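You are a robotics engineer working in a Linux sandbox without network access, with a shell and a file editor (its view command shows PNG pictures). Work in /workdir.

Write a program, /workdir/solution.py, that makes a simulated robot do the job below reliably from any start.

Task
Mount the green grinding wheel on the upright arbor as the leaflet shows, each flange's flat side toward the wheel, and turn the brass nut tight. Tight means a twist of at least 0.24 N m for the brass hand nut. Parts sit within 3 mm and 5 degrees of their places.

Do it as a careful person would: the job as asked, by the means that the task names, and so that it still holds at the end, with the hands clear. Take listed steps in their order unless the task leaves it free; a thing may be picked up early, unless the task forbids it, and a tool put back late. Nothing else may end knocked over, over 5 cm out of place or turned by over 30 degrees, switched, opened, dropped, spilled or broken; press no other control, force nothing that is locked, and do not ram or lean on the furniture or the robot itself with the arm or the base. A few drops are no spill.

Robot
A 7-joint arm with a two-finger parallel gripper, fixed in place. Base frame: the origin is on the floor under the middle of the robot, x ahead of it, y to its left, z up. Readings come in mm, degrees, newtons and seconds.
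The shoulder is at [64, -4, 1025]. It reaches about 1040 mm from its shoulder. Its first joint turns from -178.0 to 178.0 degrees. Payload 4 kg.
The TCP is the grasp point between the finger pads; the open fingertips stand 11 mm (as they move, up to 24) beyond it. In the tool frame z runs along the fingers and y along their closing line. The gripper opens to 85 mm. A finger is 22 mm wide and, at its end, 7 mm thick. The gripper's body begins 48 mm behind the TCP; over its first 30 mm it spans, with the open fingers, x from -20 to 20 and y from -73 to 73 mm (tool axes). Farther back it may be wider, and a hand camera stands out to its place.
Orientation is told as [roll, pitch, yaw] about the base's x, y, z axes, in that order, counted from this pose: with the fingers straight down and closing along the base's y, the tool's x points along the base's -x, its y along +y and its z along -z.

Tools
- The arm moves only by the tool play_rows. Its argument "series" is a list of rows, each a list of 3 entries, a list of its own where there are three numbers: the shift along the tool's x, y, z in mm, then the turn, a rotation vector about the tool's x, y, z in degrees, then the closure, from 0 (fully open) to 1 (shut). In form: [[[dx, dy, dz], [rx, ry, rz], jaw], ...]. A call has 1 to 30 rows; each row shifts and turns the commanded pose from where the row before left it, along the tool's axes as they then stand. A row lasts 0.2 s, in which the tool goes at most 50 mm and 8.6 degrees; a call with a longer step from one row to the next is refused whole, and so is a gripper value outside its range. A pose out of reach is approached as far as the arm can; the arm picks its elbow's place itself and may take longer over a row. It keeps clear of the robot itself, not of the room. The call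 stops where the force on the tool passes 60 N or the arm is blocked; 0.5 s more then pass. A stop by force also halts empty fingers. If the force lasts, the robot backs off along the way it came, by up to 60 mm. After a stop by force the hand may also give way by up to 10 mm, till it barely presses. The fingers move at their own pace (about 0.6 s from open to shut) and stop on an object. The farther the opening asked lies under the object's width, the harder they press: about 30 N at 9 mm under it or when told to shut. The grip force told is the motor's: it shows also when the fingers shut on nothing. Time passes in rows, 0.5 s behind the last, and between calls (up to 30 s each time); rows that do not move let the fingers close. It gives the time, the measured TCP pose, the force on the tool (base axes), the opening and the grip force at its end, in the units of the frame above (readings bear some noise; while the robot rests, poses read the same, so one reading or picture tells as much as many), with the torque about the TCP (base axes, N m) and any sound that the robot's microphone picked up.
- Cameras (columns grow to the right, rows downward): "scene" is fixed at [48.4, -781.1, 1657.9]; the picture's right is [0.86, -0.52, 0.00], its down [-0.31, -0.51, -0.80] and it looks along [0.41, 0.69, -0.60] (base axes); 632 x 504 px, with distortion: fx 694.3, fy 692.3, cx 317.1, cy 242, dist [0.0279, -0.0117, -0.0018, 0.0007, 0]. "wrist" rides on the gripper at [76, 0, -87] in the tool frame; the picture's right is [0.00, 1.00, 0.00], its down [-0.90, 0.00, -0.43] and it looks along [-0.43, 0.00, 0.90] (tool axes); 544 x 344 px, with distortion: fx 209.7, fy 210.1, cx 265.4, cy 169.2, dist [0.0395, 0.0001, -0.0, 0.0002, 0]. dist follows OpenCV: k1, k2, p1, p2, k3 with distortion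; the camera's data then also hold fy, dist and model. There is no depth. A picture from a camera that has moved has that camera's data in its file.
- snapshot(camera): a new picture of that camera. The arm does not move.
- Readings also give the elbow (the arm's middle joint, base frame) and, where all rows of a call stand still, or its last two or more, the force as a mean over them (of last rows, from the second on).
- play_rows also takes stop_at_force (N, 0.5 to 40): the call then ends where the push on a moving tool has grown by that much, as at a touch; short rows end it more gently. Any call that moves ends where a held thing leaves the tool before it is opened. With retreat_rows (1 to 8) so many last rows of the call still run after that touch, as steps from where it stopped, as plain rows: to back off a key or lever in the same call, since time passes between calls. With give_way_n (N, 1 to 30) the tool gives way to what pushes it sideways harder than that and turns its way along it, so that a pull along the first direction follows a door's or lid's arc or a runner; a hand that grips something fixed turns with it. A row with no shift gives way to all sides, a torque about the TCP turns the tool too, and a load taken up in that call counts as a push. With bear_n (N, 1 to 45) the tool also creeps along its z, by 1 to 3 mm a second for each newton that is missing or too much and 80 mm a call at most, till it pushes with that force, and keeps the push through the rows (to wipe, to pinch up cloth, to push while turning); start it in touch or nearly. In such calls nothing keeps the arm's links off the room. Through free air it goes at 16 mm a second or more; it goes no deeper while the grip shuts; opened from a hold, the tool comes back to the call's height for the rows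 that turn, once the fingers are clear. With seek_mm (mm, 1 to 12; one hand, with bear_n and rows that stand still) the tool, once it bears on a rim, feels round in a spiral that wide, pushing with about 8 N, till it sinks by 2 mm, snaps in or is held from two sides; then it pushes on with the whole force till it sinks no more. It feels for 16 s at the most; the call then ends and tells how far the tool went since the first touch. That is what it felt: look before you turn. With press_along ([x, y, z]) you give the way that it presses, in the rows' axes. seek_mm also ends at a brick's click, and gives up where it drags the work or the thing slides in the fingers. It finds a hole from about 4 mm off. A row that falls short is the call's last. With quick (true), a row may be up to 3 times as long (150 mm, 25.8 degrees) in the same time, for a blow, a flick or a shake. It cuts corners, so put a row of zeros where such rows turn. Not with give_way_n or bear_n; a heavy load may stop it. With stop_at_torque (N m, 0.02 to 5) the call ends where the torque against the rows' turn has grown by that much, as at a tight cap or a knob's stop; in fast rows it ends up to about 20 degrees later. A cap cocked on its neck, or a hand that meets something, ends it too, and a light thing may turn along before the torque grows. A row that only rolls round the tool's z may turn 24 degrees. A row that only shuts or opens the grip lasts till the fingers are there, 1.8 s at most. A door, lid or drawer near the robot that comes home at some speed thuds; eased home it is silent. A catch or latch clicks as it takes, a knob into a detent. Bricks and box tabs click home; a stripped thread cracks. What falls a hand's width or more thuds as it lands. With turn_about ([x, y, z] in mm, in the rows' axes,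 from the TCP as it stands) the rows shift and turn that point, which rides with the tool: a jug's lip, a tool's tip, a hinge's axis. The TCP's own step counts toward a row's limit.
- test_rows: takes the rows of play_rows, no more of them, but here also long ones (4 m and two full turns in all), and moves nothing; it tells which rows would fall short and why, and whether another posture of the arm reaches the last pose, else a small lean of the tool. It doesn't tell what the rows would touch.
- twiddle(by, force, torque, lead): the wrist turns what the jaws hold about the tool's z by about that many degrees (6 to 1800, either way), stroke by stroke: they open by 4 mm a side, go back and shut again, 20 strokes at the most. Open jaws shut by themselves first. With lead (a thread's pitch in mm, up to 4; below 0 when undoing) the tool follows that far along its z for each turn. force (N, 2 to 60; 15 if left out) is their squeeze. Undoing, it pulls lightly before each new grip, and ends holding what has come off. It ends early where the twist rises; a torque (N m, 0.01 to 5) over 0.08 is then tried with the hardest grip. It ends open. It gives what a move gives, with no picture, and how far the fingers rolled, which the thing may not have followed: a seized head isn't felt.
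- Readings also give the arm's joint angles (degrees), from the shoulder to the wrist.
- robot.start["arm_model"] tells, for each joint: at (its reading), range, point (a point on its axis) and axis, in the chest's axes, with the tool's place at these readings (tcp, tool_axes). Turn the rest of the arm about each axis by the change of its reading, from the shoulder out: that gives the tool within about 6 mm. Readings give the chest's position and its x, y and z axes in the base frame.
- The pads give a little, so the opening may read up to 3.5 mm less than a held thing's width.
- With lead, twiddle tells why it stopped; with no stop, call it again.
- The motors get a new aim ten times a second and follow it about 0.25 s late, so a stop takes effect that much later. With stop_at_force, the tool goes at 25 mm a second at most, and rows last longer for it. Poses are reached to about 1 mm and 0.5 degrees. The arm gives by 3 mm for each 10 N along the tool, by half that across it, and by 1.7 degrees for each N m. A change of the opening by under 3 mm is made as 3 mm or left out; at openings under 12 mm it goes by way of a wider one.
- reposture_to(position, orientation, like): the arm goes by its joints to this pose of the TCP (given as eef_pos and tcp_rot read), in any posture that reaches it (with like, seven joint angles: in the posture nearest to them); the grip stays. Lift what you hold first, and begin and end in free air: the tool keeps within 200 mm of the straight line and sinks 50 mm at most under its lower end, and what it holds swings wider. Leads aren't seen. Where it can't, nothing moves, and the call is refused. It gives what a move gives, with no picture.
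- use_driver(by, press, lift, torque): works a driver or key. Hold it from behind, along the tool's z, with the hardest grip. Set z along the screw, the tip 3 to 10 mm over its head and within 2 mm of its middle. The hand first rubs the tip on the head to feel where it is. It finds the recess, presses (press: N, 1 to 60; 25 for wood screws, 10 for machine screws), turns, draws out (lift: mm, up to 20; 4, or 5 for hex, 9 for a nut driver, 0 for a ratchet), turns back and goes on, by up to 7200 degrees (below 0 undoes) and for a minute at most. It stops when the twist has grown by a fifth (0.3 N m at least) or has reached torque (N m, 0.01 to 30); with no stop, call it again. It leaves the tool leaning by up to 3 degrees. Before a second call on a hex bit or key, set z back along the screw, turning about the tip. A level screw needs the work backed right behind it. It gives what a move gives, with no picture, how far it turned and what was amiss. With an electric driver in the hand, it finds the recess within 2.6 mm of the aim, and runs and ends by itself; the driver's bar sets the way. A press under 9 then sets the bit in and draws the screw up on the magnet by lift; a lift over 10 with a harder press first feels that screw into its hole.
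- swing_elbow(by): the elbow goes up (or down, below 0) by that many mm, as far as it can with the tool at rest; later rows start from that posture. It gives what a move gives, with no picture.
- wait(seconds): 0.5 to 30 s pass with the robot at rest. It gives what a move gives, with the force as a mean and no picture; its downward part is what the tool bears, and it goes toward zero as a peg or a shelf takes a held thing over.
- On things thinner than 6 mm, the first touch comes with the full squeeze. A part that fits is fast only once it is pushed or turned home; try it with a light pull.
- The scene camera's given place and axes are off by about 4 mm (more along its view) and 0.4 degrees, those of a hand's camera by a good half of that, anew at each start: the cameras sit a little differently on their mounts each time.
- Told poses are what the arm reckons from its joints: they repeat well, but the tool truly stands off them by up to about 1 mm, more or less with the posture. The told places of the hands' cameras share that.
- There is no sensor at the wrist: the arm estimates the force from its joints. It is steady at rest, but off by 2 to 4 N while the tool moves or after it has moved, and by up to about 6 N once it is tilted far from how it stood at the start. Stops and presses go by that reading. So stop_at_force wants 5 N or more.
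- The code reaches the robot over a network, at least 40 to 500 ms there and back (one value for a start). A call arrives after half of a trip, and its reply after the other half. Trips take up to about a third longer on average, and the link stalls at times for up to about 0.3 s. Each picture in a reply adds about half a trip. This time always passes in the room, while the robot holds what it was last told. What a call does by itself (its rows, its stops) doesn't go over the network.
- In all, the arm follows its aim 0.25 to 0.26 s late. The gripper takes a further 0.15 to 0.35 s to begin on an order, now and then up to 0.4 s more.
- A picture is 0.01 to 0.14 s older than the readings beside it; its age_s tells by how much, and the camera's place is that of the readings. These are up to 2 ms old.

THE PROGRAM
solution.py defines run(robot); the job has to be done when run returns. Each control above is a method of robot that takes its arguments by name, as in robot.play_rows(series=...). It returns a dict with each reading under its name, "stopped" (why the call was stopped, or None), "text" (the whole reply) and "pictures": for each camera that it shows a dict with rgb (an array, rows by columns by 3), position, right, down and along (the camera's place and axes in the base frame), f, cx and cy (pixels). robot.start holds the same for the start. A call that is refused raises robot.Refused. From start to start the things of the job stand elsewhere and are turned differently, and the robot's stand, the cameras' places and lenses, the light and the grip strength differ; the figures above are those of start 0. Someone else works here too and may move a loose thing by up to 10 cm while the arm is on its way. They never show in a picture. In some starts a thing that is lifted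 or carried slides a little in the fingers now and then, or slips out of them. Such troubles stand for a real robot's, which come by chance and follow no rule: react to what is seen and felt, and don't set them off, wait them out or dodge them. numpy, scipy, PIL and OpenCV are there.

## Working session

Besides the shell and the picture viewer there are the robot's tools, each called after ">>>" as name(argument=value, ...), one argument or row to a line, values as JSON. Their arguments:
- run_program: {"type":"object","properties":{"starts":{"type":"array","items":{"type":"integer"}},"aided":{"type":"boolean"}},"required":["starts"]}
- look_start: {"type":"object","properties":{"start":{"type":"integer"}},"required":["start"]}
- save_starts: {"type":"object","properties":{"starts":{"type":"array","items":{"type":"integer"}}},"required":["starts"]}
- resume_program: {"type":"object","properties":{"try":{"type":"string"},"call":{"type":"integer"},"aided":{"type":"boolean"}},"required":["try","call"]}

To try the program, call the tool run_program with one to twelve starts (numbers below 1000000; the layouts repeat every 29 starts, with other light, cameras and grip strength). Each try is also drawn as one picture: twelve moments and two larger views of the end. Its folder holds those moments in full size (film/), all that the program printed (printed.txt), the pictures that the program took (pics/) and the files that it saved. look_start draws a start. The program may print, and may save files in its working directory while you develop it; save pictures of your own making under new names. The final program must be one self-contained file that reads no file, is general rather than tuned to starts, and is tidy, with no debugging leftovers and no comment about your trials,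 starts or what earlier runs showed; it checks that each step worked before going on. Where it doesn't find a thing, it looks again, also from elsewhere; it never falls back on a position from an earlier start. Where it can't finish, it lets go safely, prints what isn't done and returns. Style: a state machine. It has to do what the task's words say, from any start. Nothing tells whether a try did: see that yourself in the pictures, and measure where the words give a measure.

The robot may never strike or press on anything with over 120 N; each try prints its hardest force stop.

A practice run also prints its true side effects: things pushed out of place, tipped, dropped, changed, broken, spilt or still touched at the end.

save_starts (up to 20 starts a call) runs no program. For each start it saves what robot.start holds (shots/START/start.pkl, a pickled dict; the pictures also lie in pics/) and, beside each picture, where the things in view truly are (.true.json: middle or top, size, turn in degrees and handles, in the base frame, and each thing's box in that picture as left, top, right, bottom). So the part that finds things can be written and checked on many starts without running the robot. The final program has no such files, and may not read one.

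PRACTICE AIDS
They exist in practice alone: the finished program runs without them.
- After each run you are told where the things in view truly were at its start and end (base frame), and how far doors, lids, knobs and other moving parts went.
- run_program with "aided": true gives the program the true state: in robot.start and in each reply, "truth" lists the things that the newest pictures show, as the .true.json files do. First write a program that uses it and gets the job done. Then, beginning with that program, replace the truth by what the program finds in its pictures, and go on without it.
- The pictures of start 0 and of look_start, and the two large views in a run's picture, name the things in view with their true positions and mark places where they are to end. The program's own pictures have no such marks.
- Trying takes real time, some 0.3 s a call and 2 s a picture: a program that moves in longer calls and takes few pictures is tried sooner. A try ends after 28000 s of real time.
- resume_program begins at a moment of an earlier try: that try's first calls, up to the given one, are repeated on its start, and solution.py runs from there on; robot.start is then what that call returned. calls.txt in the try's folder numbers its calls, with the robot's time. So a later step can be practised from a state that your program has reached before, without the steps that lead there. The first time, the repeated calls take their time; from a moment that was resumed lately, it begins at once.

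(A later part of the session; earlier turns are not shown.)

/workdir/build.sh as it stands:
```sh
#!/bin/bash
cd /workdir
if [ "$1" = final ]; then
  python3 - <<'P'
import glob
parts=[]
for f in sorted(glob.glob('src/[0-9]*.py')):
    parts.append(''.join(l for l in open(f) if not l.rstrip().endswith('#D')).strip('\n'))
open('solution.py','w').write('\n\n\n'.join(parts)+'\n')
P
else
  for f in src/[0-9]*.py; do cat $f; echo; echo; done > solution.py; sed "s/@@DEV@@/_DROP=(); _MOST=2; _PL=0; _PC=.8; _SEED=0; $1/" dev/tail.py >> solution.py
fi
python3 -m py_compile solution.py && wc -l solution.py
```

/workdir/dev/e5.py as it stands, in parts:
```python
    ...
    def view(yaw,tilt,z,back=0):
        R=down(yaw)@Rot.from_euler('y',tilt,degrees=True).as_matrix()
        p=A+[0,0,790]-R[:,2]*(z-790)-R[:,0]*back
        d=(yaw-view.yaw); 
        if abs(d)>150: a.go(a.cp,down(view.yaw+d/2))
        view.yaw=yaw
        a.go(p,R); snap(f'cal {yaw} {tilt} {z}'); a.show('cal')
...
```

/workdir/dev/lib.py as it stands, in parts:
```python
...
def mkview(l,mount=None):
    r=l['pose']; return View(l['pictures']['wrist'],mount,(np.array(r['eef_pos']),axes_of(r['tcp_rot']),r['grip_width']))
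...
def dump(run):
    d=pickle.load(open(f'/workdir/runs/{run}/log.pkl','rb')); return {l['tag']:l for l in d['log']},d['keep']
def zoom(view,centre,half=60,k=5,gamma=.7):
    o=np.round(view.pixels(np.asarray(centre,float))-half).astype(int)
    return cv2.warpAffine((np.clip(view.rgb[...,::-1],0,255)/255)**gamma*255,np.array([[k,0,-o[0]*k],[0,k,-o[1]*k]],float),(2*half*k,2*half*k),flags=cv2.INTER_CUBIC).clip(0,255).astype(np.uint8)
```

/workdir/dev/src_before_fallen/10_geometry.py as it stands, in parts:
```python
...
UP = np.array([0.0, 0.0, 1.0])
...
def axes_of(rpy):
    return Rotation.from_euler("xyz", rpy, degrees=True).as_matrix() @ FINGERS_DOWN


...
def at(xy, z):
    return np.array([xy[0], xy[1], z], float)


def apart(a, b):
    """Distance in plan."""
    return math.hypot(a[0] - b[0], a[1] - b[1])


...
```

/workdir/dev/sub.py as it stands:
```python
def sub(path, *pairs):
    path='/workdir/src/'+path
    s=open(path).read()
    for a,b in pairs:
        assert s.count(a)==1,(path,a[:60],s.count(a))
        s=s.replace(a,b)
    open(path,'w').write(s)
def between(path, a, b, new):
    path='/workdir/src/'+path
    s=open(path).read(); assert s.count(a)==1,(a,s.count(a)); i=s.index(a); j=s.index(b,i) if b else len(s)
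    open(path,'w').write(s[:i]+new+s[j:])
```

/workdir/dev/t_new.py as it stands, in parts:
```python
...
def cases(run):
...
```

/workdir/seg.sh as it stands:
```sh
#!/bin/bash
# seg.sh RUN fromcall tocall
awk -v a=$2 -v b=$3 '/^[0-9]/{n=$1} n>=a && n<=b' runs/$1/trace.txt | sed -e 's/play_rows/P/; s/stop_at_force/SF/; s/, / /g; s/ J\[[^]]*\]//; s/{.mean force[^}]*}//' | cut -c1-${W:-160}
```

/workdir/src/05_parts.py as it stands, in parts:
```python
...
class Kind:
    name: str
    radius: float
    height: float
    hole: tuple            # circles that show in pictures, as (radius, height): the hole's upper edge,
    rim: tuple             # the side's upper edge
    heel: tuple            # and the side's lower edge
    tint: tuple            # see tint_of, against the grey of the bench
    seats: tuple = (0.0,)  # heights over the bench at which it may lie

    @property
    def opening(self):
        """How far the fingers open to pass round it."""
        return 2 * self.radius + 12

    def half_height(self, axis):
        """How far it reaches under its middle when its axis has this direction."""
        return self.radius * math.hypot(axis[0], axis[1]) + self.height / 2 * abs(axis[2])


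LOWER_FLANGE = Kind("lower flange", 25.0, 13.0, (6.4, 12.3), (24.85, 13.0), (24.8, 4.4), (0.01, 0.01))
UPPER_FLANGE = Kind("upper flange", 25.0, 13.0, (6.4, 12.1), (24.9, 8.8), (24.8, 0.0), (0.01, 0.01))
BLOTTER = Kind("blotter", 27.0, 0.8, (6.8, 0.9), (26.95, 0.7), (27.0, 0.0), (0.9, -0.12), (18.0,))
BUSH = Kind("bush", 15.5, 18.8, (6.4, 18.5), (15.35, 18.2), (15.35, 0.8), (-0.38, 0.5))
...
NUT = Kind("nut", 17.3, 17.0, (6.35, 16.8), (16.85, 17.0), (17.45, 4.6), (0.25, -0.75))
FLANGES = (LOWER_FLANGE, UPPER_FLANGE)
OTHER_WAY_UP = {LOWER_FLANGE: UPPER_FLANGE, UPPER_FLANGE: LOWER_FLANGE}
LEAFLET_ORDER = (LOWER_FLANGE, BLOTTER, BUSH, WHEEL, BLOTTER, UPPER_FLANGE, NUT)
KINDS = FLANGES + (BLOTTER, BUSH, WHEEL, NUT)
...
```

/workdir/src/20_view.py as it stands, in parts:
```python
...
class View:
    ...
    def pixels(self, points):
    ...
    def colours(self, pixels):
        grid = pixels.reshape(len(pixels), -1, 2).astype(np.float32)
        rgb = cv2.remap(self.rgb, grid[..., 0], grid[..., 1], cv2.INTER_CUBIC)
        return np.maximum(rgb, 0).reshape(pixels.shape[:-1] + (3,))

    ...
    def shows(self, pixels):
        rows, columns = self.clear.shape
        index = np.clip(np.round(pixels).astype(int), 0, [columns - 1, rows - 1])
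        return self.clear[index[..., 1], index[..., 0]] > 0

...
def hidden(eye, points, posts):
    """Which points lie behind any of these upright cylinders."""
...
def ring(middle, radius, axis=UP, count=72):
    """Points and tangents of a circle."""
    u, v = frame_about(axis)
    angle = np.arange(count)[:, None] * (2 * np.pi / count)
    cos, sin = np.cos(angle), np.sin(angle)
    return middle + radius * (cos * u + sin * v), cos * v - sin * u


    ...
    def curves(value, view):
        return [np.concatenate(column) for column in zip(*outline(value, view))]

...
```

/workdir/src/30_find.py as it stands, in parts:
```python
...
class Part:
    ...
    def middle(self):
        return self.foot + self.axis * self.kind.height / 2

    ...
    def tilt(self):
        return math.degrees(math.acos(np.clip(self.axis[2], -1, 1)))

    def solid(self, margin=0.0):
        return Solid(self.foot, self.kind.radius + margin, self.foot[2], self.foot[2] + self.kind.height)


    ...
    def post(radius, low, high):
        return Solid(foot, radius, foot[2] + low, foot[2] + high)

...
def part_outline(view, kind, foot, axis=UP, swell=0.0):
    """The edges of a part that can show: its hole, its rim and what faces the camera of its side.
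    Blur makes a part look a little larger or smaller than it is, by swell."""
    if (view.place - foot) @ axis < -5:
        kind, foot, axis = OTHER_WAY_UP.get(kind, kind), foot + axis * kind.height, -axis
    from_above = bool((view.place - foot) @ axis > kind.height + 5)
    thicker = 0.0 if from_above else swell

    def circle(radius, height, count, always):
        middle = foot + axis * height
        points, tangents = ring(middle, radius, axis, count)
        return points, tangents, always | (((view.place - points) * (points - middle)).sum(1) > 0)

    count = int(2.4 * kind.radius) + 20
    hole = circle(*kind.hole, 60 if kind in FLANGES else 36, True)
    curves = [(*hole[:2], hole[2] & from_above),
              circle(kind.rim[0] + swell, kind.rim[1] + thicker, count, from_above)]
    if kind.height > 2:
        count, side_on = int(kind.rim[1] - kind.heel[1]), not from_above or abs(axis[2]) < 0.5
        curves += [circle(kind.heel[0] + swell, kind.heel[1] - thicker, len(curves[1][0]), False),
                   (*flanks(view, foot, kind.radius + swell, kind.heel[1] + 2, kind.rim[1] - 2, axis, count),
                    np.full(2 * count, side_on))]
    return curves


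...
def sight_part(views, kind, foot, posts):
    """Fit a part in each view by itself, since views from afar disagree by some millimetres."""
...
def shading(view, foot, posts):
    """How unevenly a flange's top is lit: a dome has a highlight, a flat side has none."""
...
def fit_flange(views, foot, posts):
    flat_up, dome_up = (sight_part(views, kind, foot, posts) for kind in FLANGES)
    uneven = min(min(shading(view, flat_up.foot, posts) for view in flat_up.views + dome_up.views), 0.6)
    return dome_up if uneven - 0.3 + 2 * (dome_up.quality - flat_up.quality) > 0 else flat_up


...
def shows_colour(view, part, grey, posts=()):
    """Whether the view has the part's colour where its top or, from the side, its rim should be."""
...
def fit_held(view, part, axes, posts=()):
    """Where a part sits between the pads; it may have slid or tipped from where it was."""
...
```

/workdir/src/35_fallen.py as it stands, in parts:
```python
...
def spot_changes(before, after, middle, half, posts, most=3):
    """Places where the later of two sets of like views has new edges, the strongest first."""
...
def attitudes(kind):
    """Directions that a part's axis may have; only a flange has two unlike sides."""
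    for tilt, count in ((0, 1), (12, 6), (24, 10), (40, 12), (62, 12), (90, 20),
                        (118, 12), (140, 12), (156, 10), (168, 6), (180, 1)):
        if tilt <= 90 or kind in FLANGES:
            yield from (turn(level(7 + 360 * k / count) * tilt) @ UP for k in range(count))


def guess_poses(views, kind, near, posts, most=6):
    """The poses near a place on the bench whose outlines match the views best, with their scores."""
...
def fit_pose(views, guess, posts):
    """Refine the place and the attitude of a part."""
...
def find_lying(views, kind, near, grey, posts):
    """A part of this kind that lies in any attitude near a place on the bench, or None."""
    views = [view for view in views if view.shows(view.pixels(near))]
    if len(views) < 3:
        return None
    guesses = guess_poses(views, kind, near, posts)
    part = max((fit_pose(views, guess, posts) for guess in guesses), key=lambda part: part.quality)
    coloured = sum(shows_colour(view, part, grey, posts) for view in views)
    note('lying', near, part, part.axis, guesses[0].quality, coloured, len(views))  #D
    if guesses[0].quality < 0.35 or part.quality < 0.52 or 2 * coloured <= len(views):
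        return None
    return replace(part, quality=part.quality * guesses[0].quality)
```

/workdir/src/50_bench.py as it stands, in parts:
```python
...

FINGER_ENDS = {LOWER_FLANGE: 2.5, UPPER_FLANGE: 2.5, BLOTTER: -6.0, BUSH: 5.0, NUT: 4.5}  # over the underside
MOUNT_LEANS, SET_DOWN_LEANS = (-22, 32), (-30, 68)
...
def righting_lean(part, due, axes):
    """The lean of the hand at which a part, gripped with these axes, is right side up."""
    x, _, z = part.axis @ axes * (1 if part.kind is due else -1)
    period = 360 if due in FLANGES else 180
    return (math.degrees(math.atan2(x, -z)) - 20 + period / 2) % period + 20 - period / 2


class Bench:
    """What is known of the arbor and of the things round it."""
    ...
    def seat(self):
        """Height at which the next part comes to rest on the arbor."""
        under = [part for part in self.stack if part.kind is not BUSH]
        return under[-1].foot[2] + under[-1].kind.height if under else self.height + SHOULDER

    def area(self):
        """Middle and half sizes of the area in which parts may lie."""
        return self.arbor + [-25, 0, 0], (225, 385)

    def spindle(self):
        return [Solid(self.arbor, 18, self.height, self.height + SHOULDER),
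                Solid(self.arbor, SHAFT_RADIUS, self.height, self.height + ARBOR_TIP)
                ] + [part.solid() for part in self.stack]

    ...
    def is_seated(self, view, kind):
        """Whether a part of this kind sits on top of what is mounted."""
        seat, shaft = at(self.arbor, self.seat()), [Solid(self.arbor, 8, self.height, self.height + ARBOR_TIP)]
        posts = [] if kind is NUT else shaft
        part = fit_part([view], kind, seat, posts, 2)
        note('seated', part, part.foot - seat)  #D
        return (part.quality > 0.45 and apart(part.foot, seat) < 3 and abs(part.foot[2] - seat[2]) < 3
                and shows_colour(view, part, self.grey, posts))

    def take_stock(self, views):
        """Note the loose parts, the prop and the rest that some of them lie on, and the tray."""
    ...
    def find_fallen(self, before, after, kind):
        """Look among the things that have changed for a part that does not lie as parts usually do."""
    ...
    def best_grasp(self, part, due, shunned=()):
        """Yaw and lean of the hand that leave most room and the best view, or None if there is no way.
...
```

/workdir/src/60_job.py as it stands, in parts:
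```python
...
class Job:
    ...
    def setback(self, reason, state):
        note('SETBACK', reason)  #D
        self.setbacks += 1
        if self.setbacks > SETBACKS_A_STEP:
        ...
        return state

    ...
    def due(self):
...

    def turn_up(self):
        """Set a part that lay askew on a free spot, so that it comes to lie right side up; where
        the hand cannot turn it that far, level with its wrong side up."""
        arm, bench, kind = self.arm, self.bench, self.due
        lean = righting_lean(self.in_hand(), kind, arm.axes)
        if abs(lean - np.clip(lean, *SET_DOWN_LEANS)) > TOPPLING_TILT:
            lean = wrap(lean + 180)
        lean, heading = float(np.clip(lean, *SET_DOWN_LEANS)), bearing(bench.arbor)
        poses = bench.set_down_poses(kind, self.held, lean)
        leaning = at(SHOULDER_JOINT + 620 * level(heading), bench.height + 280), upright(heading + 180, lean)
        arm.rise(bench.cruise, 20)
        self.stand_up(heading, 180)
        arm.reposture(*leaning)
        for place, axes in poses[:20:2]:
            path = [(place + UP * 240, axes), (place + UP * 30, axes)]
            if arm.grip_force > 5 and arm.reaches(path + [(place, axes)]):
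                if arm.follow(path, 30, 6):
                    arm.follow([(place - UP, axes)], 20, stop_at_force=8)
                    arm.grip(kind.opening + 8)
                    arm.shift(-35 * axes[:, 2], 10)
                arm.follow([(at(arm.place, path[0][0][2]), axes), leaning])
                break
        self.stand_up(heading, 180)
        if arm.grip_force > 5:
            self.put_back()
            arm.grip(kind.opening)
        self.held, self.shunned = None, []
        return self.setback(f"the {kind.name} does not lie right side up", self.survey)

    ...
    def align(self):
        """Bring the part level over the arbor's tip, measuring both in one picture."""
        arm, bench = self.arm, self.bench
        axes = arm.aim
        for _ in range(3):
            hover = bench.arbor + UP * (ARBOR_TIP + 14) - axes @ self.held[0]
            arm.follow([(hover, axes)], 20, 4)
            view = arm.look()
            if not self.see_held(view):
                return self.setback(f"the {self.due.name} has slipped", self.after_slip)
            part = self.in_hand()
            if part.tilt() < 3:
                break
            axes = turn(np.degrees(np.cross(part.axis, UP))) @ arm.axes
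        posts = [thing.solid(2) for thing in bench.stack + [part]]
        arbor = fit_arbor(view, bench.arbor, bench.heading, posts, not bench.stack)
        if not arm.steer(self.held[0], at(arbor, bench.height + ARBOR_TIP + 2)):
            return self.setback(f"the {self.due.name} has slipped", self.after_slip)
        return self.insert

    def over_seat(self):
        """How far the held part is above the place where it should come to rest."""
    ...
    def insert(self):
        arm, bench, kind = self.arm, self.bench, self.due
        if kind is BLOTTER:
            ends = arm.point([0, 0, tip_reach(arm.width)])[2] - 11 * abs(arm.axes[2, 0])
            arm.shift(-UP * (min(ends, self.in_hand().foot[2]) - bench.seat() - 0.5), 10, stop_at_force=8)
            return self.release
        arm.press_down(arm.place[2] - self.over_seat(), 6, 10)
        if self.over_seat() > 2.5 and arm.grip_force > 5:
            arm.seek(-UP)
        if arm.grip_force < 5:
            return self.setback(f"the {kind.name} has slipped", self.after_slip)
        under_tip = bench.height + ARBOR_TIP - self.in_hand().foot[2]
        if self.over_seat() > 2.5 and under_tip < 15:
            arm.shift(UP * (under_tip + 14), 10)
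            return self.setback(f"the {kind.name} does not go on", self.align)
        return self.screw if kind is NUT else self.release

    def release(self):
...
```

View /workdir/pics/v.png

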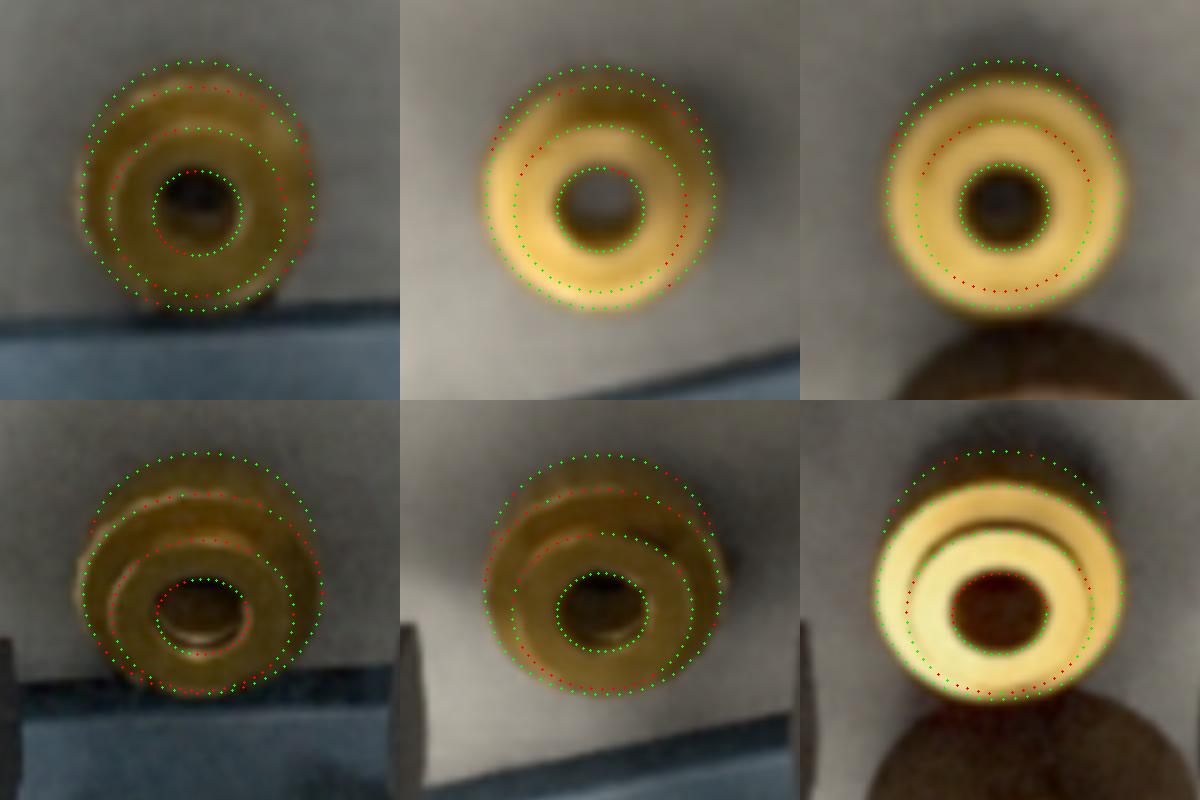

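```bash
cd /workdir/dev; python3 - <<'P'
from sub import *
sub('05_parts.py',
("    seats: tuple = (0.0,)  # heights over the bench at which it may lie\n",
 "    seats: tuple = (0.0,)  # heights over the bench at which it may lie\n    boss: tuple = ()       # the upper edge of a boss on its top\n"),
("FLANGES = (LOWER_FLANGE, UPPER_FLANGE)\nOTHER_WAY_UP = {LOWER_FLANGE: UPPER_FLANGE, UPPER_FLANGE: LOWER_FLANGE}\n",
 "UPTURNED_NUT = replace(NUT, rim=(16.95, 12.6), heel=(17.3, 0.5), boss=(12.8, 17.0))\nFLANGES = (LOWER_FLANGE, UPPER_FLANGE)\nOTHER_WAY_UP = {LOWER_FLANGE: UPPER_FLANGE, UPPER_FLANGE: LOWER_FLANGE, NUT: UPTURNED_NUT, UPTURNED_NUT: NUT}\n"))
sub('30_find.py',
("    if kind.height > 2:\n        count, side_on", "    if kind.boss:\n        curves.append(circle(*kind.boss, 48, from_above))\n    if kind.height > 2:\n        count, side_on"))
sub('35_fallen.py', ("may have; only a flange has two unlike sides.", "may have; where its sides are alike, half of them will do."),
 ("if tilt <= 90 or kind in FLANGES:", "if tilt <= 90 or kind in OTHER_WAY_UP:"))
sub('50_bench.py', ("period = 360 if due in FLANGES else 180", "period = 360 if due in OTHER_WAY_UP else 180"),
("""        return (part.quality > 0.45 and apart(part.foot, seat) < 3 and abs(part.foot[2] - seat[2]) < 3
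                and shows_colour(view, part, self.grey, posts))""",
"""        return (part.quality > (0.45 if kind is UPPER_FLANGE else 0.56) and apart(part.foot, seat) < 3
                and -6 < part.foot[2] - seat[2] < 4.5 and shows_colour(view, part, self.grey, posts))"""))
P
cat > t_nut.py <<'P'
from t_new import *
def boss(view,foot,axis=UP):
    # radial roughness of the top face
    r=np.arange(9.5,15.1,.5); P=np.stack([ring(foot+axis*17,x,axis,36)[0] for x in r],1); px=view.pixels(P)
    L=np.log(view.colours(px).mean(-1)+12); res=L-np.linspace(L[:,0],L[:,-1],len(r)).T
    return np.percentile(np.abs(res).max(1),70)
def both(views,foot,posts):
    return [round(float(sight_part(views,k,foot,posts).quality),2) for k in (NUT,UPTURNED_NUT)]
for run in sys.argv[1:]:
  for name,kind,b,ref,cur,T in cases(run):
    if kind is not NUT: continue
    c=at(T['centre'],b.height); G=guess_poses(cur,NUT,c,b.spindle()); F=[fit_pose(cur,g,b.spindle()) for g in G]
    print(run,name,T.get('tilt'),both(cur,c,b.spindle()),'|',' '.join('%s%.0f:%.2f/%.2f'%('^v'[f.kind is not NUT],f.tilt(),g.quality,f.quality) for g,f in zip(G,F)),flush=True)
P
(python3 t_nut.py 019 020 023 > /tmp/a.txt 2>&1 &); python3 t_nut.py 025; sleep 3; cat /tmp/a.txt
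```

```text
025 64:306 0 [0.86, 0.62] | ^1:0.85/0.75 ^2:0.84/0.75 ^1:0.83/0.75 ^1:0.83/0.75 ^2:0.80/0.75 v5:0.80/0.55
025 66:293 0 [0.84, 0.59] | ^3:0.74/0.77 ^3:0.69/0.76 ^3:0.69/0.77 ^3:0.68/0.77 ^3:0.66/0.77 ^3:0.65/0.77
025 68:234 158 [0.63, 0.64] | ^24:0.51/0.70 ^23:0.51/0.70 ^27:0.51/0.71 ^28:0.51/0.71 ^27:0.51/0.71 ^24:0.50/0.70
025 68:256 180 [0.8, 0.75] | ^3:0.53/0.78 ^5:0.51/0.78 ^4:0.50/0.79 ^5:0.50/0.79 v5:0.50/0.76 ^3:0.50/0.77
025 69:266 180 [0.84, 0.81] | ^0:0.83/0.75 v1:0.80/0.71 ^4:0.76/0.74 ^1:0.75/0.75 v1:0.74/0.72 ^0:0.74/0.75
025 71:277 180 [0.8, 0.85] | ^2:0.80/0.75 v1:0.79/0.74 v1:0.74/0.74 v1:0.72/0.74 v0:0.72/0.74 v1:0.71/0.74
019 29:185 0 [0.9, 0.58] | ^2:0.85/0.79 v5:0.83/0.56 v5:0.79/0.55 v4:0.77/0.56 v5:0.76/0.55 v4:0.74/0.55
023 65:229 0 [0.83, 0.6] | ^3:0.88/0.79 v4:0.81/0.56 ^3:0.80/0.79 v4:0.80/0.56 ^3:0.79/0.79 ^3:0.79/0.79
023 70:212 17 [0.79, 0.57] | ^15:0.56/0.77 ^14:0.55/0.77 ^15:0.53/0.76 ^15:0.52/0.77 ^15:0.52/0.77 ^15:0.52/0.76
```

```bash
cd /workdir; for d in runs/019_start* runs/02[0135]_start*; do awk '/^# STATE screw/{print g} /^# gap/{g=$3}' $d/trace.txt; done | sort -n | tr '\n' ' '
```

```text
-4.42 -4.24 -4.03 -1.15 -1.07 -0.81 -0.74 -0.70 -0.68 -0.67 -0.46 -0.38 -0.37 -0.27 -0.15 -0.15 -0.11 -0.04 0.04 0.06 0.10 0.10 0.26 0.31 0.32 0.38 0.42 0.43 0.64 0.65 0.67 0.74 0.75 0.75 0.78 0.79 0.82 0.90 0.96 0.99 1.02 1.51 1.52 
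```

```bash
cd /workdir/dev; python3 - <<'P'
from sub import *
sub('35_fallen.py',
("    coloured = sum(shows_colour", """    if kind is NUT:
        # The nut's sides differ in little but the boss, whose faint edge seldom shows in full.
        plain, bossed = (fit_pose(views, replace(part, kind=side), posts) for side in (NUT, UPTURNED_NUT))
        part = bossed if bossed.quality > plain.quality - 0.11 else plain
    coloured = sum(shows_colour"""))
sub('50_bench.py', ("FINGER_ENDS = {LOWER_FLANGE: 2.5, UPPER_FLANGE: 2.5, BLOTTER: -6.0, BUSH: 5.0, NUT: 4.5}  # over the underside",
 "FINGER_ENDS = {LOWER_FLANGE: 2.5, UPPER_FLANGE: 2.5, BLOTTER: -6.0, BUSH: 5.0, NUT: 4.5,\n               UPTURNED_NUT: 2.5}      # over the part's underside"))
sub('60_job.py', ("        return self.screw if kind is NUT else self.release\n", """        if kind is NUT and self.over_seat() < -3:
            self.held = self.held[0] + self.held[1] * NUT.height, -self.held[1]
            return self.setback("the nut is upside down and finds no thread", self.turn_up)
        return self.screw if kind is NUT else self.release
"""))
P
cat > t_nut.py <<'P'
from t_new import *
for run in sys.argv[1:]:
  for name,kind,b,ref,cur,T in cases(run):
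    if kind is not NUT: continue
    b.take_stock(cur); b.find_fallen(ref,cur,kind); p=b.loose[0]
    print(run,name,T.get('tilt'),p.kind.name,'^v'[p.kind is not NUT],'t%.0f'%p.tilt(),np.round(p.middle()-T['centre']),b.best_grasp(p,NUT),flush=True)
P
(python3 t_nut.py 019 020 023 > /tmp/a.txt 2>&1 &); python3 t_nut.py 025; sleep 3; cat /tmp/a.txt; cd ..;  ./build.sh "_DROP=('nut',); _MOST=1; _PC=1"
```

```text
025 64:306 0 nut ^ t0 [-1. -1.  2.] (66.73980432290496, 0)
025 66:293 0 nut ^ t0 [1. 0. 2.] (88.61270376073874, 0)
025 68:234 158 nut v t20 [ 2. -0.  0.] (271.65040141380354, 30)
025 68:256 180 nut v t0 [2. 0. 1.] (86.9647635372585, -40)
025 69:266 180 nut ^ t0 [1. 1. 1.] (345.252187008177, 0)
025 71:277 180 nut v t0 [0. 1. 2.] (79.86444326835677, -40)
019 29:185 0 nut ^ t0 [3. 1. 2.] (95.10454707612377, 0)
023 65:229 0 nut ^ t0 [1. 1. 1.] (327.20870699308614, 0)
023 70:212 17 nut ^ t0 [-0. -2. -3.] (88.75813117066538, -5)
1669 solution.py
```

```bash
cd /workdir/dev; python3 - <<'P'
from sub import *
between('50_bench.py', '        """Look among the things that have changed', "        part = max(filter(None, found)", '''        """Work out how a part lies that may have fallen. If it is not among those that lie as
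        usual, it is sought among the things that have changed."""
        middle, half = self.area()
        posts = [post._replace(radius=post.radius + 4) for post in self.spindle()[1:]]
        usual = [part.foot for part in self.loose if part.kind is kind and part.quality > 0.7]
        found = [find_lying(after, kind, at(place, self.height), self.grey, self.spindle())
                 for place in usual[:1] or spot_changes(before, after, middle + UP * 14, half, posts)
                 if place[2] < self.height + 30]
''')
P
cat > t_all.py <<'P'
from t_new import *
for run in sys.argv[1:]:
  for name,kind,b,ref,cur,T in cases(run):
    b.take_stock(cur); b.find_fallen(ref,cur,kind); P=[p for p in b.loose if p.kind is kind] or [p for p in b.loose if p.kind is OTHER_WAY_UP.get(kind)]
    if not P: print(run,name,kind.name[:5],T.get('tilt'),'NONE'); continue
    p=P[0]; t=p.tilt() if p.kind is kind else 180-p.tilt(); want=T.get('tilt') if kind is not LOWER_FLANGE else 180-T.get('tilt')
    if kind is BUSH: want=min(want,180-want)
    e=p.middle()-T['centre']
    print('ok' if abs(t-want)<8 and np.linalg.norm(e)<6 else f'\nBAD {run} {name} {kind.name} want {want} got {t:.0f} {np.round(e)}\n',end=' ',flush=True)
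P
(python3 t_all.py 022 019 020 > /tmp/a.txt 2>&1 &); python3 t_all.py 025 023; sleep 30; echo; cat /tmp/a.txt
```

```text
ok ok ok ok ok ok ok ok ok ok ok ok 025 67:241 bush 90 NONE
ok ok ok ok ok ok 
BAD 025 69:190 upper flange want 180 got 42 [  62. -264.   27.]
 ok ok ok ok ok ok ok 
Still running in the background as job /tmp/bash_jobs.1000/e7fe141fca86 (pid 8811).
```

```bash
cat /tmp/bash_jobs.1000/e7fe141fca86/stdout | tail -12; echo ----; cat /tmp/a.txt; cd /workdir; W=210 ./seg.sh 025_start69 194 207 | grep -E "^# (stock|lying|grasp|again)|truth wheel"
```

```text
ok ok ok ok ok ok ok ok ok ok ok ok 025 67:241 bush 90 NONE
ok ok ok ok ok ok 
BAD 025 69:190 upper flange want 180 got 42 [  62. -264.   27.]
 ok ok ok ok ok ok ok ok ok ok ok 
BAD 023 65:185 upper flange want 0 got 171 [1. 1. 4.]
 ok ok ok ok 
BAD 023 70:212 nut want 17 got 0 [-0. -2. -3.]
 ok ok 
ok ok ok ok ok ok ok ok ok ok ok ok ok ok ok ok ok ok ok ok ok ok ok ok ok ok ok ok ok ok ok ok ok ok ok ----
ok ok ok ok ok ok ok ok ok ok ok ok ok ok ok ok ok ok ok ok ok ok ok ok ok ok ok ok ok ok ok ok ok ok ok # stock (<nut [657.59 131.16 740.77] q0.92> <lower flange [657.85 427.29 740.77] q0.85> <blotter [728.87 166.31 758.77] q0.59>) (([667.49 -224.80 740.76] 4 740.76 772.76 (48.00 124.50) 90.00))
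# lying [706.99 169.20 740.76] <upper flange [718.91 167.74 767.45] q0.56> [-0.00 -0.66 0.75] 0.38 2 5
# lying [694.99 129.20 740.76] <lower flange [691.74 133.97 772.84] q0.61> [0.86 -0.35 0.37] 0.42 1 5
# lying [758.99 91.20 740.76] <lower flange [737.21 107.83 770.12] q0.65> [0.40 0.58 0.71] 0.24 0 5
# grasp cost 476.20 76 -40
# again <lower flange [656.75 428.23 740.61] q0.83> [-1.10 0.94 -0.16]
```

```bash
cd /workdir/dev; python3 - <<'P'
from sub import *
sub('50_bench.py', ("        usual = [part.foot for part in self.loose if part.kind is kind and part.quality > 0.7]\n",
"        sides = FLANGES if kind is UPPER_FLANGE else (kind,)\n        usual = [part.foot for part in self.loose if part.kind in sides and part.quality > 0.7]\n"))
sub('35_fallen.py', ("    coloured = sum(shows_colour", """    elif kind in FLANGES and part.tilt() < 12:
        part = fit_pose(views, Part(fit_flange(views, part.foot, posts).kind, part.foot, UP), posts)
    coloured = sum(shows_colour"""), ("2 * coloured <= len(views)", "coloured < 0.8 * len(views)"))
P
cat > t_one.py <<'P'
from t_new import *
import lib
def note(*a):
    if a[0]=='lying': print('   ',np.round(a[1]-T['centre']),a[2].kind.name,np.round(a[2].middle()-T['centre']),'t%.0f q%.2f coarse %.2f col %d/%d'%(a[2].tilt(),a[2].quality,a[4],a[5],a[6]))
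lib.note=note
for run,which in (a.split('/') for a in sys.argv[1:]):
  for name,kind,b,ref,cur,T in cases(run):
    if name!=which: continue
    b.take_stock(cur); print([(p.kind.name,round(float(p.quality),2)) for p in b.loose]); b.find_fallen(ref,cur,kind); p=b.loose[0]
    print(name,kind.name[:5],T.get('tilt'),p.kind.name[:5],'t%.0f'%p.tilt(),np.round(p.middle()-T['centre']),flush=True)
P
python3 t_one.py 023/70:212 023/65:185 025/69:190 025/69:266
```

```text
[('nut', 0.79)]
    [ -0.  -2. -11.] nut [ 0. -0.  0.] t15 q0.77 coarse 0.55 col 2/5
70:212 nut 17 nut t0 [-0. -2. -3.]
[('nut', 0.84), ('upper flange', 0.72), ('nut', 0.56)]
    [ 1.  0. -7.] upper flange [ 1.  1. -1.] t8 q0.67 coarse 0.54 col 3/5
65:185 upper 0 nut t0 [-150.  298.    2.]
[('nut', 0.92), ('lower flange', 0.85)]
    [ 1. -0. -5.] lower flange [ 0.  1. -1.] t0 q0.72 coarse 0.69 col 5/5
69:190 upper 180 lower t0 [0. 1. 1.]
[('nut', 0.84), ('wheel', 0.65)]
    [ 1.  1. -7.] nut [1. 1. 1.] t1 q0.72 coarse 0.85 col 4/5
69:266 nut 180 nut t0 [1. 1. 1.]
```

```bash
cd /workdir/dev; python3 - <<'P'
from sub import *
sub('35_fallen.py', ("coloured < 0.8 * len(views)", "2 * coloured <= len(views)"),
("""    views = [view for view in views if view.shows(view.pixels(near))]
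    if len(views) < 3:""", """    views = [view for view in views
             if view.shows(view.pixels(near)) and not hidden(view.place, near[None] + UP * 12, posts)[0]]
    if len(views) < 2:"""))
P
(python3 t_all.py 022 019 020 > /tmp/a.txt 2>&1 &); timeout 570 python3 t_all.py 025 023; echo; cat /tmp/a.txt
```

```text
ok ok ok ok ok ok ok ok ok ok ok ok 025 67:241 bush 90 NONE
ok ok ok ok ok ok ok ok ok ok 
BAD 025 71:204 upper flange want 180 got 0 [1. 1. 5.]
 ok ok ok 
ok ok ok ok ok ok ok ok ok ok ok ok ok ok ok ok ok ok ok ok ok ok ok ok ok ok ok 
```

```bash
cd /workdir/dev; cat > t_one2.py <<'P'
from t_new import *
for name,kind,b,ref,cur,T in cases('025'):
    if name!='71:204': continue
    b.take_stock(cur); print(T['centre'],b.arbor,[(p.kind.name,round(float(p.quality),2),p.foot.round()) for p in b.loose])
    near=at(T['centre'],b.height); posts=b.spindle()
    V=[v for v in cur if v.shows(v.pixels(near)) and not hidden(v.place,near[None]+UP*12,posts)[0]]
    G=guess_poses(V,kind,near,posts); F=[fit_pose(V,g,posts) for g in G]
    for f in F: print(f.kind.name,f.foot,f.tilt(),f.quality)
    p=max(F,key=lambda p:p.quality)
    for foot in (p.foot,near): print([sight_part(V,k,foot,posts).quality for k in FLANGES],[round(shading(v,foot,posts),2) for v in V])
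    cv2.imwrite('/workdir/pics/v.png',np.hstack([zoom(v,T['centre'],24,5) for v in cur]))
P
python3 t_one2.py; pkill -f t_all.py; cat /tmp/a.txt
```

```text
[630.0, 180.0, 758.0] [635.88 130.54 741.23] [('nut', 0.88, array([437.,  -7., 741.])), ('upper flange', 0.71, array([630., 179., 741.]))]
lower flange [631.07 180.4  753.15] 3.083168452441164 0.7547637476483824
lower flange [631.09 180.44 753.15] 2.9422574000653157 0.7524183206139715
lower flange [631.1  180.42 753.15] 2.947771357898051 0.7552145567614084
upper flange [631.04 180.37 756.03] 4.085318063298618 0.693842068274336
lower flange [631.14 180.5  753.18] 2.7825640650902104 0.7476528161975127
lower flange [631.07 180.44 753.11] 2.8849681182779228 0.7527041998999133
[np.float64(0.7395358893570891), np.float64(0.6689096319493216)] [np.float64(1.32), np.float64(1.2)]
[np.float64(0.5404888150435636), np.float64(0.5066448871294532)] [np.float64(1.17), np.float64(1.1)]
ok ok ok ok ok ok ok ok ok ok ok ok ok ok ok ok ok ok ok ok ok ok ok ok ok ok ok ok ok 
```

View /workdir/pics/v.png

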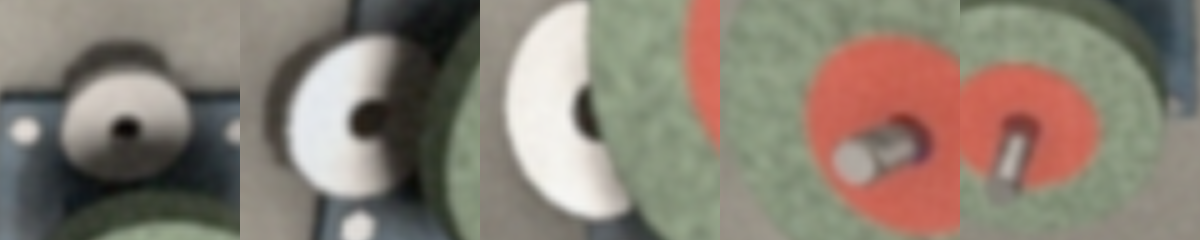

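```bash
cd /workdir/dev; cat > t_side.py <<'P'
from lib import *
import collections
R=collections.defaultdict(list)
for d in sorted(glob.glob('/workdir/runs/02[135]_start*')):
    log,keep=dump(d.split('/')[-1]); mount,arbor,heading=keep['cal']; b=Bench(arbor,heading,0)
    for name,foot,axis,n,mount in keep.get('hovers',[]):
        if 'flange' not in name or n not in log: continue
        kind=[k for k in KINDS if k.name==name][0]; v=mkview(log[n],mount); axes=axes_of(log[n]['pose']['tcp_rot'])
        a,c=(fit_held(v,Part(k,foot,axis),axes,b.spindle()[1:2]) for k in (kind,OTHER_WAY_UP[kind]))
        R[name].append((round(a.quality-c.quality,2),round(a.quality,2),round(shading(v,a.foot,()),2)))
for k,v in R.items(): print(k,' '.join('%.2f/%.2f/%.2f'%x for x in sorted(v)))
P
python3 t_side.py
```

```text
lower flange 0.05/0.76/0.74 0.09/0.72/0.49 0.14/0.79/0.26 0.17/0.84/0.36 0.21/0.83/0.31 0.21/0.85/0.50 0.22/0.79/0.34 0.25/0.85/0.34 0.25/0.88/0.46 0.26/0.81/0.31 0.26/0.90/0.30 0.27/0.79/0.38 0.29/0.86/0.31 0.29/0.86/0.33 0.31/0.84/0.36 0.31/0.85/0.40 0.35/0.84/0.28 0.35/0.90/0.39 0.37/0.88/0.30 0.40/0.88/0.29 0.41/0.84/0.33 0.41/0.87/0.23 0.41/0.87/0.63
upper flange 0.05/0.72/0.86 0.05/0.80/0.86 0.08/0.77/0.74 0.10/0.75/1.36 0.10/0.79/0.87 0.12/0.76/0.67 0.13/0.81/0.78 0.14/0.76/0.92 0.14/0.82/0.84 0.15/0.81/0.89 0.16/0.83/1.00 0.17/0.77/0.58 0.18/0.81/0.55 0.18/0.83/0.68 0.19/0.76/0.64 0.19/0.80/0.81 0.19/0.81/0.82 0.19/0.83/0.74 0.21/0.82/0.53 0.24/0.77/0.74
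```

```bash
cd /workdir/dev; python3 - <<'P'
from sub import *
sub('60_job.py',
("""            self.held = self.held[0] + self.held[1] * NUT.height, -self.held[1]
            return self.setback("the nut is upside down and finds no thread", self.turn_up)
""", """            return self.upside_down    # it has found no thread
"""),
("""        posts = [thing.solid(2) for thing in bench.stack + [part]]
""", """        if self.due in FLANGES:
            right, wrong = (fit_held(view, replace(part, kind=side), arm.axes, bench.spindle()[1:2])
                            for side in (self.due, OTHER_WAY_UP[self.due]))
            note('side', right.quality - wrong.quality)  #D
            if wrong.quality > right.quality + 0.04:
                return self.upside_down
        posts = [thing.solid(2) for thing in bench.stack + [part]]
"""),
("    def turn_up(self):\n", """    def upside_down(self):
        foot, axis = self.held
        self.held = foot + axis * self.due.height, -axis
        return self.setback(f"the {self.due.name} is upside down", self.turn_up)

    def turn_up(self):
"""))
P
cd ..; ./build.sh "_DROP=('upper flange','nut',); _MOST=1; _PC=.7"
```

```text
1684 solution.py
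```

>>> run_program(
  starts=[50,62,68,69,71,72,73,74],
  aided=true,
)

```text
start 50: the program ran to its end; ended at 1078 s after 353 calls; force stops 0; side effects: ar nut was dropped, not set down; ar flange high was dropped, not set down; picture: runs/026_start50/film.png
truly, at the start (base frame, mm): wheel flange middle [635.0, 480.0, 746.0], turned -101.0 degrees; paper blotter middle [496.0, 323.0, 758.0], turned -94.0 degrees; reducing bush middle [611.0, -17.0, 749.0], turned 97.0 degrees; green grinding wheel middle [544.0, 7.0, 780.0], turned -83.0 degrees; paper blotter middle [490.0, 233.0, 758.0], turned -94.0 degrees; wheel flange middle [598.0, 329.0, 747.0], turned 70.0 degrees; brass hand nut middle [646.0, 103.0, 748.0], turned 36.0 degrees; round wooden prop middle [544.0, 7.0, 755.0], turned -83.0 degrees; orange scrap tray middle [570.0, -125.0, 755.0], turned 0.0 degrees
truly, at the end (base frame, mm): paper blotter middle [635.0, 229.0, 824.0], turned -93.0 degrees; green grinding wheel middle [635.0, 230.0, 814.0], turned -77.0 degrees; wheel flange middle [635.0, 230.0, 831.0], turned -103.0 degrees; brass hand nut middle [647.0, 158.0, 757.0], turned -87.0 degrees; round wooden prop middle [544.0, 8.0, 755.0], turned -82.0 degrees; orange scrap tray middle [574.0, -128.0, 755.0], turned 1.0 degrees; blotter rest middle [493.0, 278.0, 751.0], turned -94.0 degrees
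Stopped: the nut is not to be seen. Not mounted: nut. The nut is not tight.

start 62: the program ran to its end; ended at 654 s after 219 calls; force stops 0; side effects: none; picture: runs/026_start62/film.png
truly, at the start (base frame, mm): wheel flange middle [646.0, 402.0, 746.0], turned -112.0 degrees; paper blotter middle [521.0, 313.0, 758.0], turned -76.0 degrees; reducing bush middle [586.0, 123.0, 749.0], turned 58.0 degrees; green grinding wheel middle [540.0, 22.0, 780.0], turned -110.0 degrees; paper blotter middle [543.0, 226.0, 758.0], turned -76.0 degrees; wheel flange middle [644.0, 314.0, 747.0], turned -43.0 degrees; brass hand nut middle [662.0, 64.0, 748.0], turned -131.0 degrees; blotter rest middle [532.0, 269.0, 751.0], turned -76.0 degrees; round wooden prop middle [540.0, 22.0, 755.0], turned -110.0 degrees
truly, at the end (base frame, mm): paper blotter middle [685.0, 181.0, 824.0], turned -88.0 degrees; green grinding wheel middle [686.0, 180.0, 814.0], turned -110.0 degrees; wheel flange middle [685.0, 180.0, 831.0], turned -57.0 degrees; brass hand nut middle [685.0, 180.0, 846.0], turned 29.0 degrees; blotter rest middle [532.0, 269.0, 751.0], turned -76.0 degrees; round wooden prop middle [541.0, 21.0, 755.0], turned -110.0 degrees
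The wheel is mounted and the nut is tight.

start 68: the program ran to its end; ended at 685 s after 257 calls; force stops 0; side effects: ar nut was dropped, not set down; ar flange high was dropped, not set down; picture: runs/026_start68/film.png
truly, at the start (base frame, mm): wheel flange middle [484.0, 186.0, 746.0], turned -85.0 degrees; paper blotter middle [468.0, 63.0, 758.0], turned -75.0 degrees; reducing bush middle [586.0, -187.0, 749.0], turned 15.0 degrees; green grinding wheel middle [452.0, -148.0, 780.0], turned -119.0 degrees; paper blotter middle [492.0, -24.0, 758.0], turned -75.0 degrees; wheel flange middle [597.0, 165.0, 747.0], turned -145.0 degrees; brass hand nut middle [574.0, -70.0, 748.0], turned -98.0 degrees; blotter rest middle [480.0, 19.0, 751.0], turned -75.0 degrees; round wooden prop middle [452.0, -148.0, 755.0], turned -119.0 degrees; arbor leaflet middle [829.0, 116.0, 873.0], turned -95.0 degrees
truly, at the end (base frame, mm): paper blotter middle [585.0, 30.0, 824.0], turned 81.0 degrees; green grinding wheel middle [586.0, 29.0, 814.0], turned -105.0 degrees; wheel flange middle [585.0, 30.0, 831.0], turned -25.0 degrees; round wooden prop middle [452.0, -149.0, 755.0], turned -119.0 degrees; blotter rest middle [480.0, 19.0, 751.0], turned -75.0 degrees; orange scrap tray middle [520.0, -325.0, 755.0], turned 0.0 degrees
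CRASH IndexError('boolean index did not match indexed array along axis 0; size of axis

start 69: the program ran to its end; ended at 762 s after 265 calls; force stops 0; side effects: none; picture: runs/026_start69/film.png
truly, at the start (base frame, mm): wheel flange middle [684.0, 332.0, 746.0], turned -61.0 degrees; paper blotter middle [563.0, 222.0, 758.0], turned -87.0 degrees; reducing bush middle [752.0, -49.0, 749.0], turned 172.0 degrees; green grinding wheel middle [641.0, 1.0, 780.0], turned -87.0 degrees; paper blotter middle [568.0, 132.0, 758.0], turned -87.0 degrees; wheel flange middle [643.0, 423.0, 747.0], turned 146.0 degrees; brass hand nut middle [657.0, 131.0, 748.0], turned 124.0 degrees
truly, at the end (base frame, mm): paper blotter middle [735.0, 130.0, 824.0], turned -89.0 degrees; green grinding wheel middle [735.0, 130.0, 814.0], turned -87.0 degrees; wheel flange middle [735.0, 130.0, 831.0], turned 113.0 degrees; brass hand nut middle [735.0, 130.0, 846.0], turned 35.0 degrees; blotter rest middle [565.0, 177.0, 751.0], turned -87.0 degrees; round wooden prop middle [641.0, 1.0, 755.0], turned -87.0 degrees
The wheel is mounted and the nut is tight.

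start 71: the program ran to its end; ended at 702 s after 245 calls; force stops 0; side effects: ar nut was dropped, not set down; ar flange high was dropped, not set down; picture: runs/026_start71/film.png
truly, at the start (base frame, mm): wheel flange middle [475.0, 318.0, 746.0], turned -80.0 degrees; paper blotter middle [503.0, 203.0, 758.0], turned -100.0 degrees; reducing bush middle [646.0, 26.0, 749.0], turned -151.0 degrees; green grinding wheel middle [527.0, -20.0, 780.0], turned -91.0 degrees; paper blotter middle [488.0, 115.0, 758.0], turned -100.0 degrees; wheel flange middle [616.0, 287.0, 747.0], turned -152.0 degrees; brass hand nut middle [436.0, -8.0, 748.0], turned 159.0 degrees; blotter rest middle [495.0, 159.0, 751.0], turned -100.0 degrees
truly, at the end (base frame, mm): paper blotter middle [635.0, 130.0, 824.0], turned -96.0 degrees; green grinding wheel middle [636.0, 130.0, 814.0], turned -92.0 degrees; wheel flange middle [635.0, 130.0, 831.0], turned -2.0 degrees; brass hand nut middle [635.0, 130.0, 846.0], turned -69.0 degrees; blotter rest middle [495.0, 160.0, 751.0], turned -100.0 degrees; round wooden prop middle [528.0, -20.0, 755.0], turned -91.0 degrees; arbor leaflet middle [858.0, 76.0, 873.0], turned -89.0 degrees
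The wheel is mounted and the nut is tight.

start 72: the program ran to its end; ended at 872 s after 293 calls; force stops 0; side effects: ar nut on the floor; picture: runs/026_start72/film.png
truly, at the start (base frame, mm): wheel flange middle [599.0, 315.0, 746.0], turned -74.0 degrees; paper blotter middle [542.0, 71.0, 758.0], turned -114.0 degrees; reducing bush middle [621.0, -34.0, 749.0], turned -98.0 degrees; green grinding wheel middle [681.0, -121.0, 780.0], turned -98.0 degrees; paper blotter middle [506.0, -11.0, 758.0], turned -114.0 degrees; wheel flange middle [628.0, 199.0, 747.0], turned 89.0 degrees; brass hand nut middle [499.0, 275.0, 748.0], turned -67.0 degrees; blotter rest middle [524.0, 30.0, 751.0], turned -114.0 degrees; orange scrap tray middle [620.0, -275.0, 755.0], turned 0.0 degrees; round wooden prop middle [681.0, -121.0, 755.0], turned -98.0 degrees
truly, at the end (base frame, mm): paper blotter middle [685.0, 79.0, 824.0], turned -92.0 degrees; green grinding wheel middle [686.0, 80.0, 814.0], turned -99.0 degrees; wheel flange middle [685.0, 80.0, 831.0], turned 83.0 degrees; round wooden prop middle [681.0, -122.0, 755.0], turned -98.0 degrees; blotter rest middle [524.0, 30.0, 751.0], turned -114.0 degrees; orange scrap tray middle [620.0, -275.0, 755.0], turned 0.0 degrees; arbor leaflet middle [903.0, 155.0, 873.0], turned -79.0 degrees
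Stopped: the nut is not to be seen. Not mounted: nut. The nut is not tight.

start 73: the program ran to its end; ended at 853 s after 288 calls; force stops 0; side effects: none; picture: runs/026_start73/film.png
truly, at the start (base frame, mm): wheel flange middle [525.0, 327.0, 746.0], turned -113.0 degrees; paper blotter middle [443.0, 95.0, 758.0], turned -86.0 degrees; reducing bush middle [432.0, -75.0, 749.0], turned -22.0 degrees; green grinding wheel middle [558.0, -137.0, 780.0], turned -116.0 degrees; paper blotter middle [449.0, 6.0, 758.0], turned -86.0 degrees; wheel flange middle [508.0, 197.0, 747.0], turned -124.0 degrees; brass hand nut middle [677.0, 75.0, 748.0], turned 5.0 degrees; blotter rest middle [446.0, 51.0, 751.0], turned -86.0 degrees
truly, at the end (base frame, mm): paper blotter middle [585.0, 31.0, 824.0], turned -87.0 degrees; green grinding wheel middle [584.0, 31.0, 814.0], turned -110.0 degrees; wheel flange middle [585.0, 30.0, 831.0], turned -143.0 degrees; brass hand nut middle [585.0, 30.0, 846.0], turned 3.0 degrees; blotter rest middle [446.0, 51.0, 751.0], turned -86.0 degrees; round wooden prop middle [558.0, -136.0, 755.0], turned -116.0 degrees
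The wheel is mounted and the nut is tight.

start 74: the program ran to its end; ended at 661 s after 246 calls; force stops 0; side effects: none; picture: runs/026_start74/film.png
truly, at the start (base frame, mm): wheel flange middle [594.0, 448.0, 746.0], turned -77.0 degrees; paper blotter middle [524.0, 325.0, 758.0], turned -84.0 degrees; reducing bush middle [546.0, -68.0, 749.0], turned 126.0 degrees; green grinding wheel middle [567.0, 29.0, 780.0], turned -88.0 degrees; paper blotter middle [533.0, 235.0, 758.0], turned -84.0 degrees; wheel flange middle [680.0, 318.0, 747.0], turned -130.0 degrees; brass hand nut middle [470.0, 112.0, 748.0], turned -3.0 degrees; round wooden prop middle [567.0, 29.0, 755.0], turned -88.0 degrees; orange scrap tray middle [620.0, -175.0, 755.0], turned 0.0 degrees; blotter rest middle [529.0, 280.0, 751.0], turned -84.0 degrees; clamp plate middle [525.0, -325.0, 744.0], turned -90.0 degrees
truly, at the end (base frame, mm): paper blotter middle [686.0, 180.0, 824.0], turned -89.0 degrees; green grinding wheel middle [686.0, 180.0, 814.0], turned -75.0 degrees; wheel flange middle [685.0, 180.0, 831.0], turned 77.0 degrees; brass hand nut middle [685.0, 180.0, 846.0], turned -139.0 degrees; blotter rest middle [529.0, 280.0, 751.0], turned -84.0 degrees; round wooden prop middle [567.0, 29.0, 755.0], turned -88.0 degrees; arbor leaflet middle [858.0, 200.0, 873.0], turned -96.0 degrees
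The wheel is mounted and the nut is tight.
```

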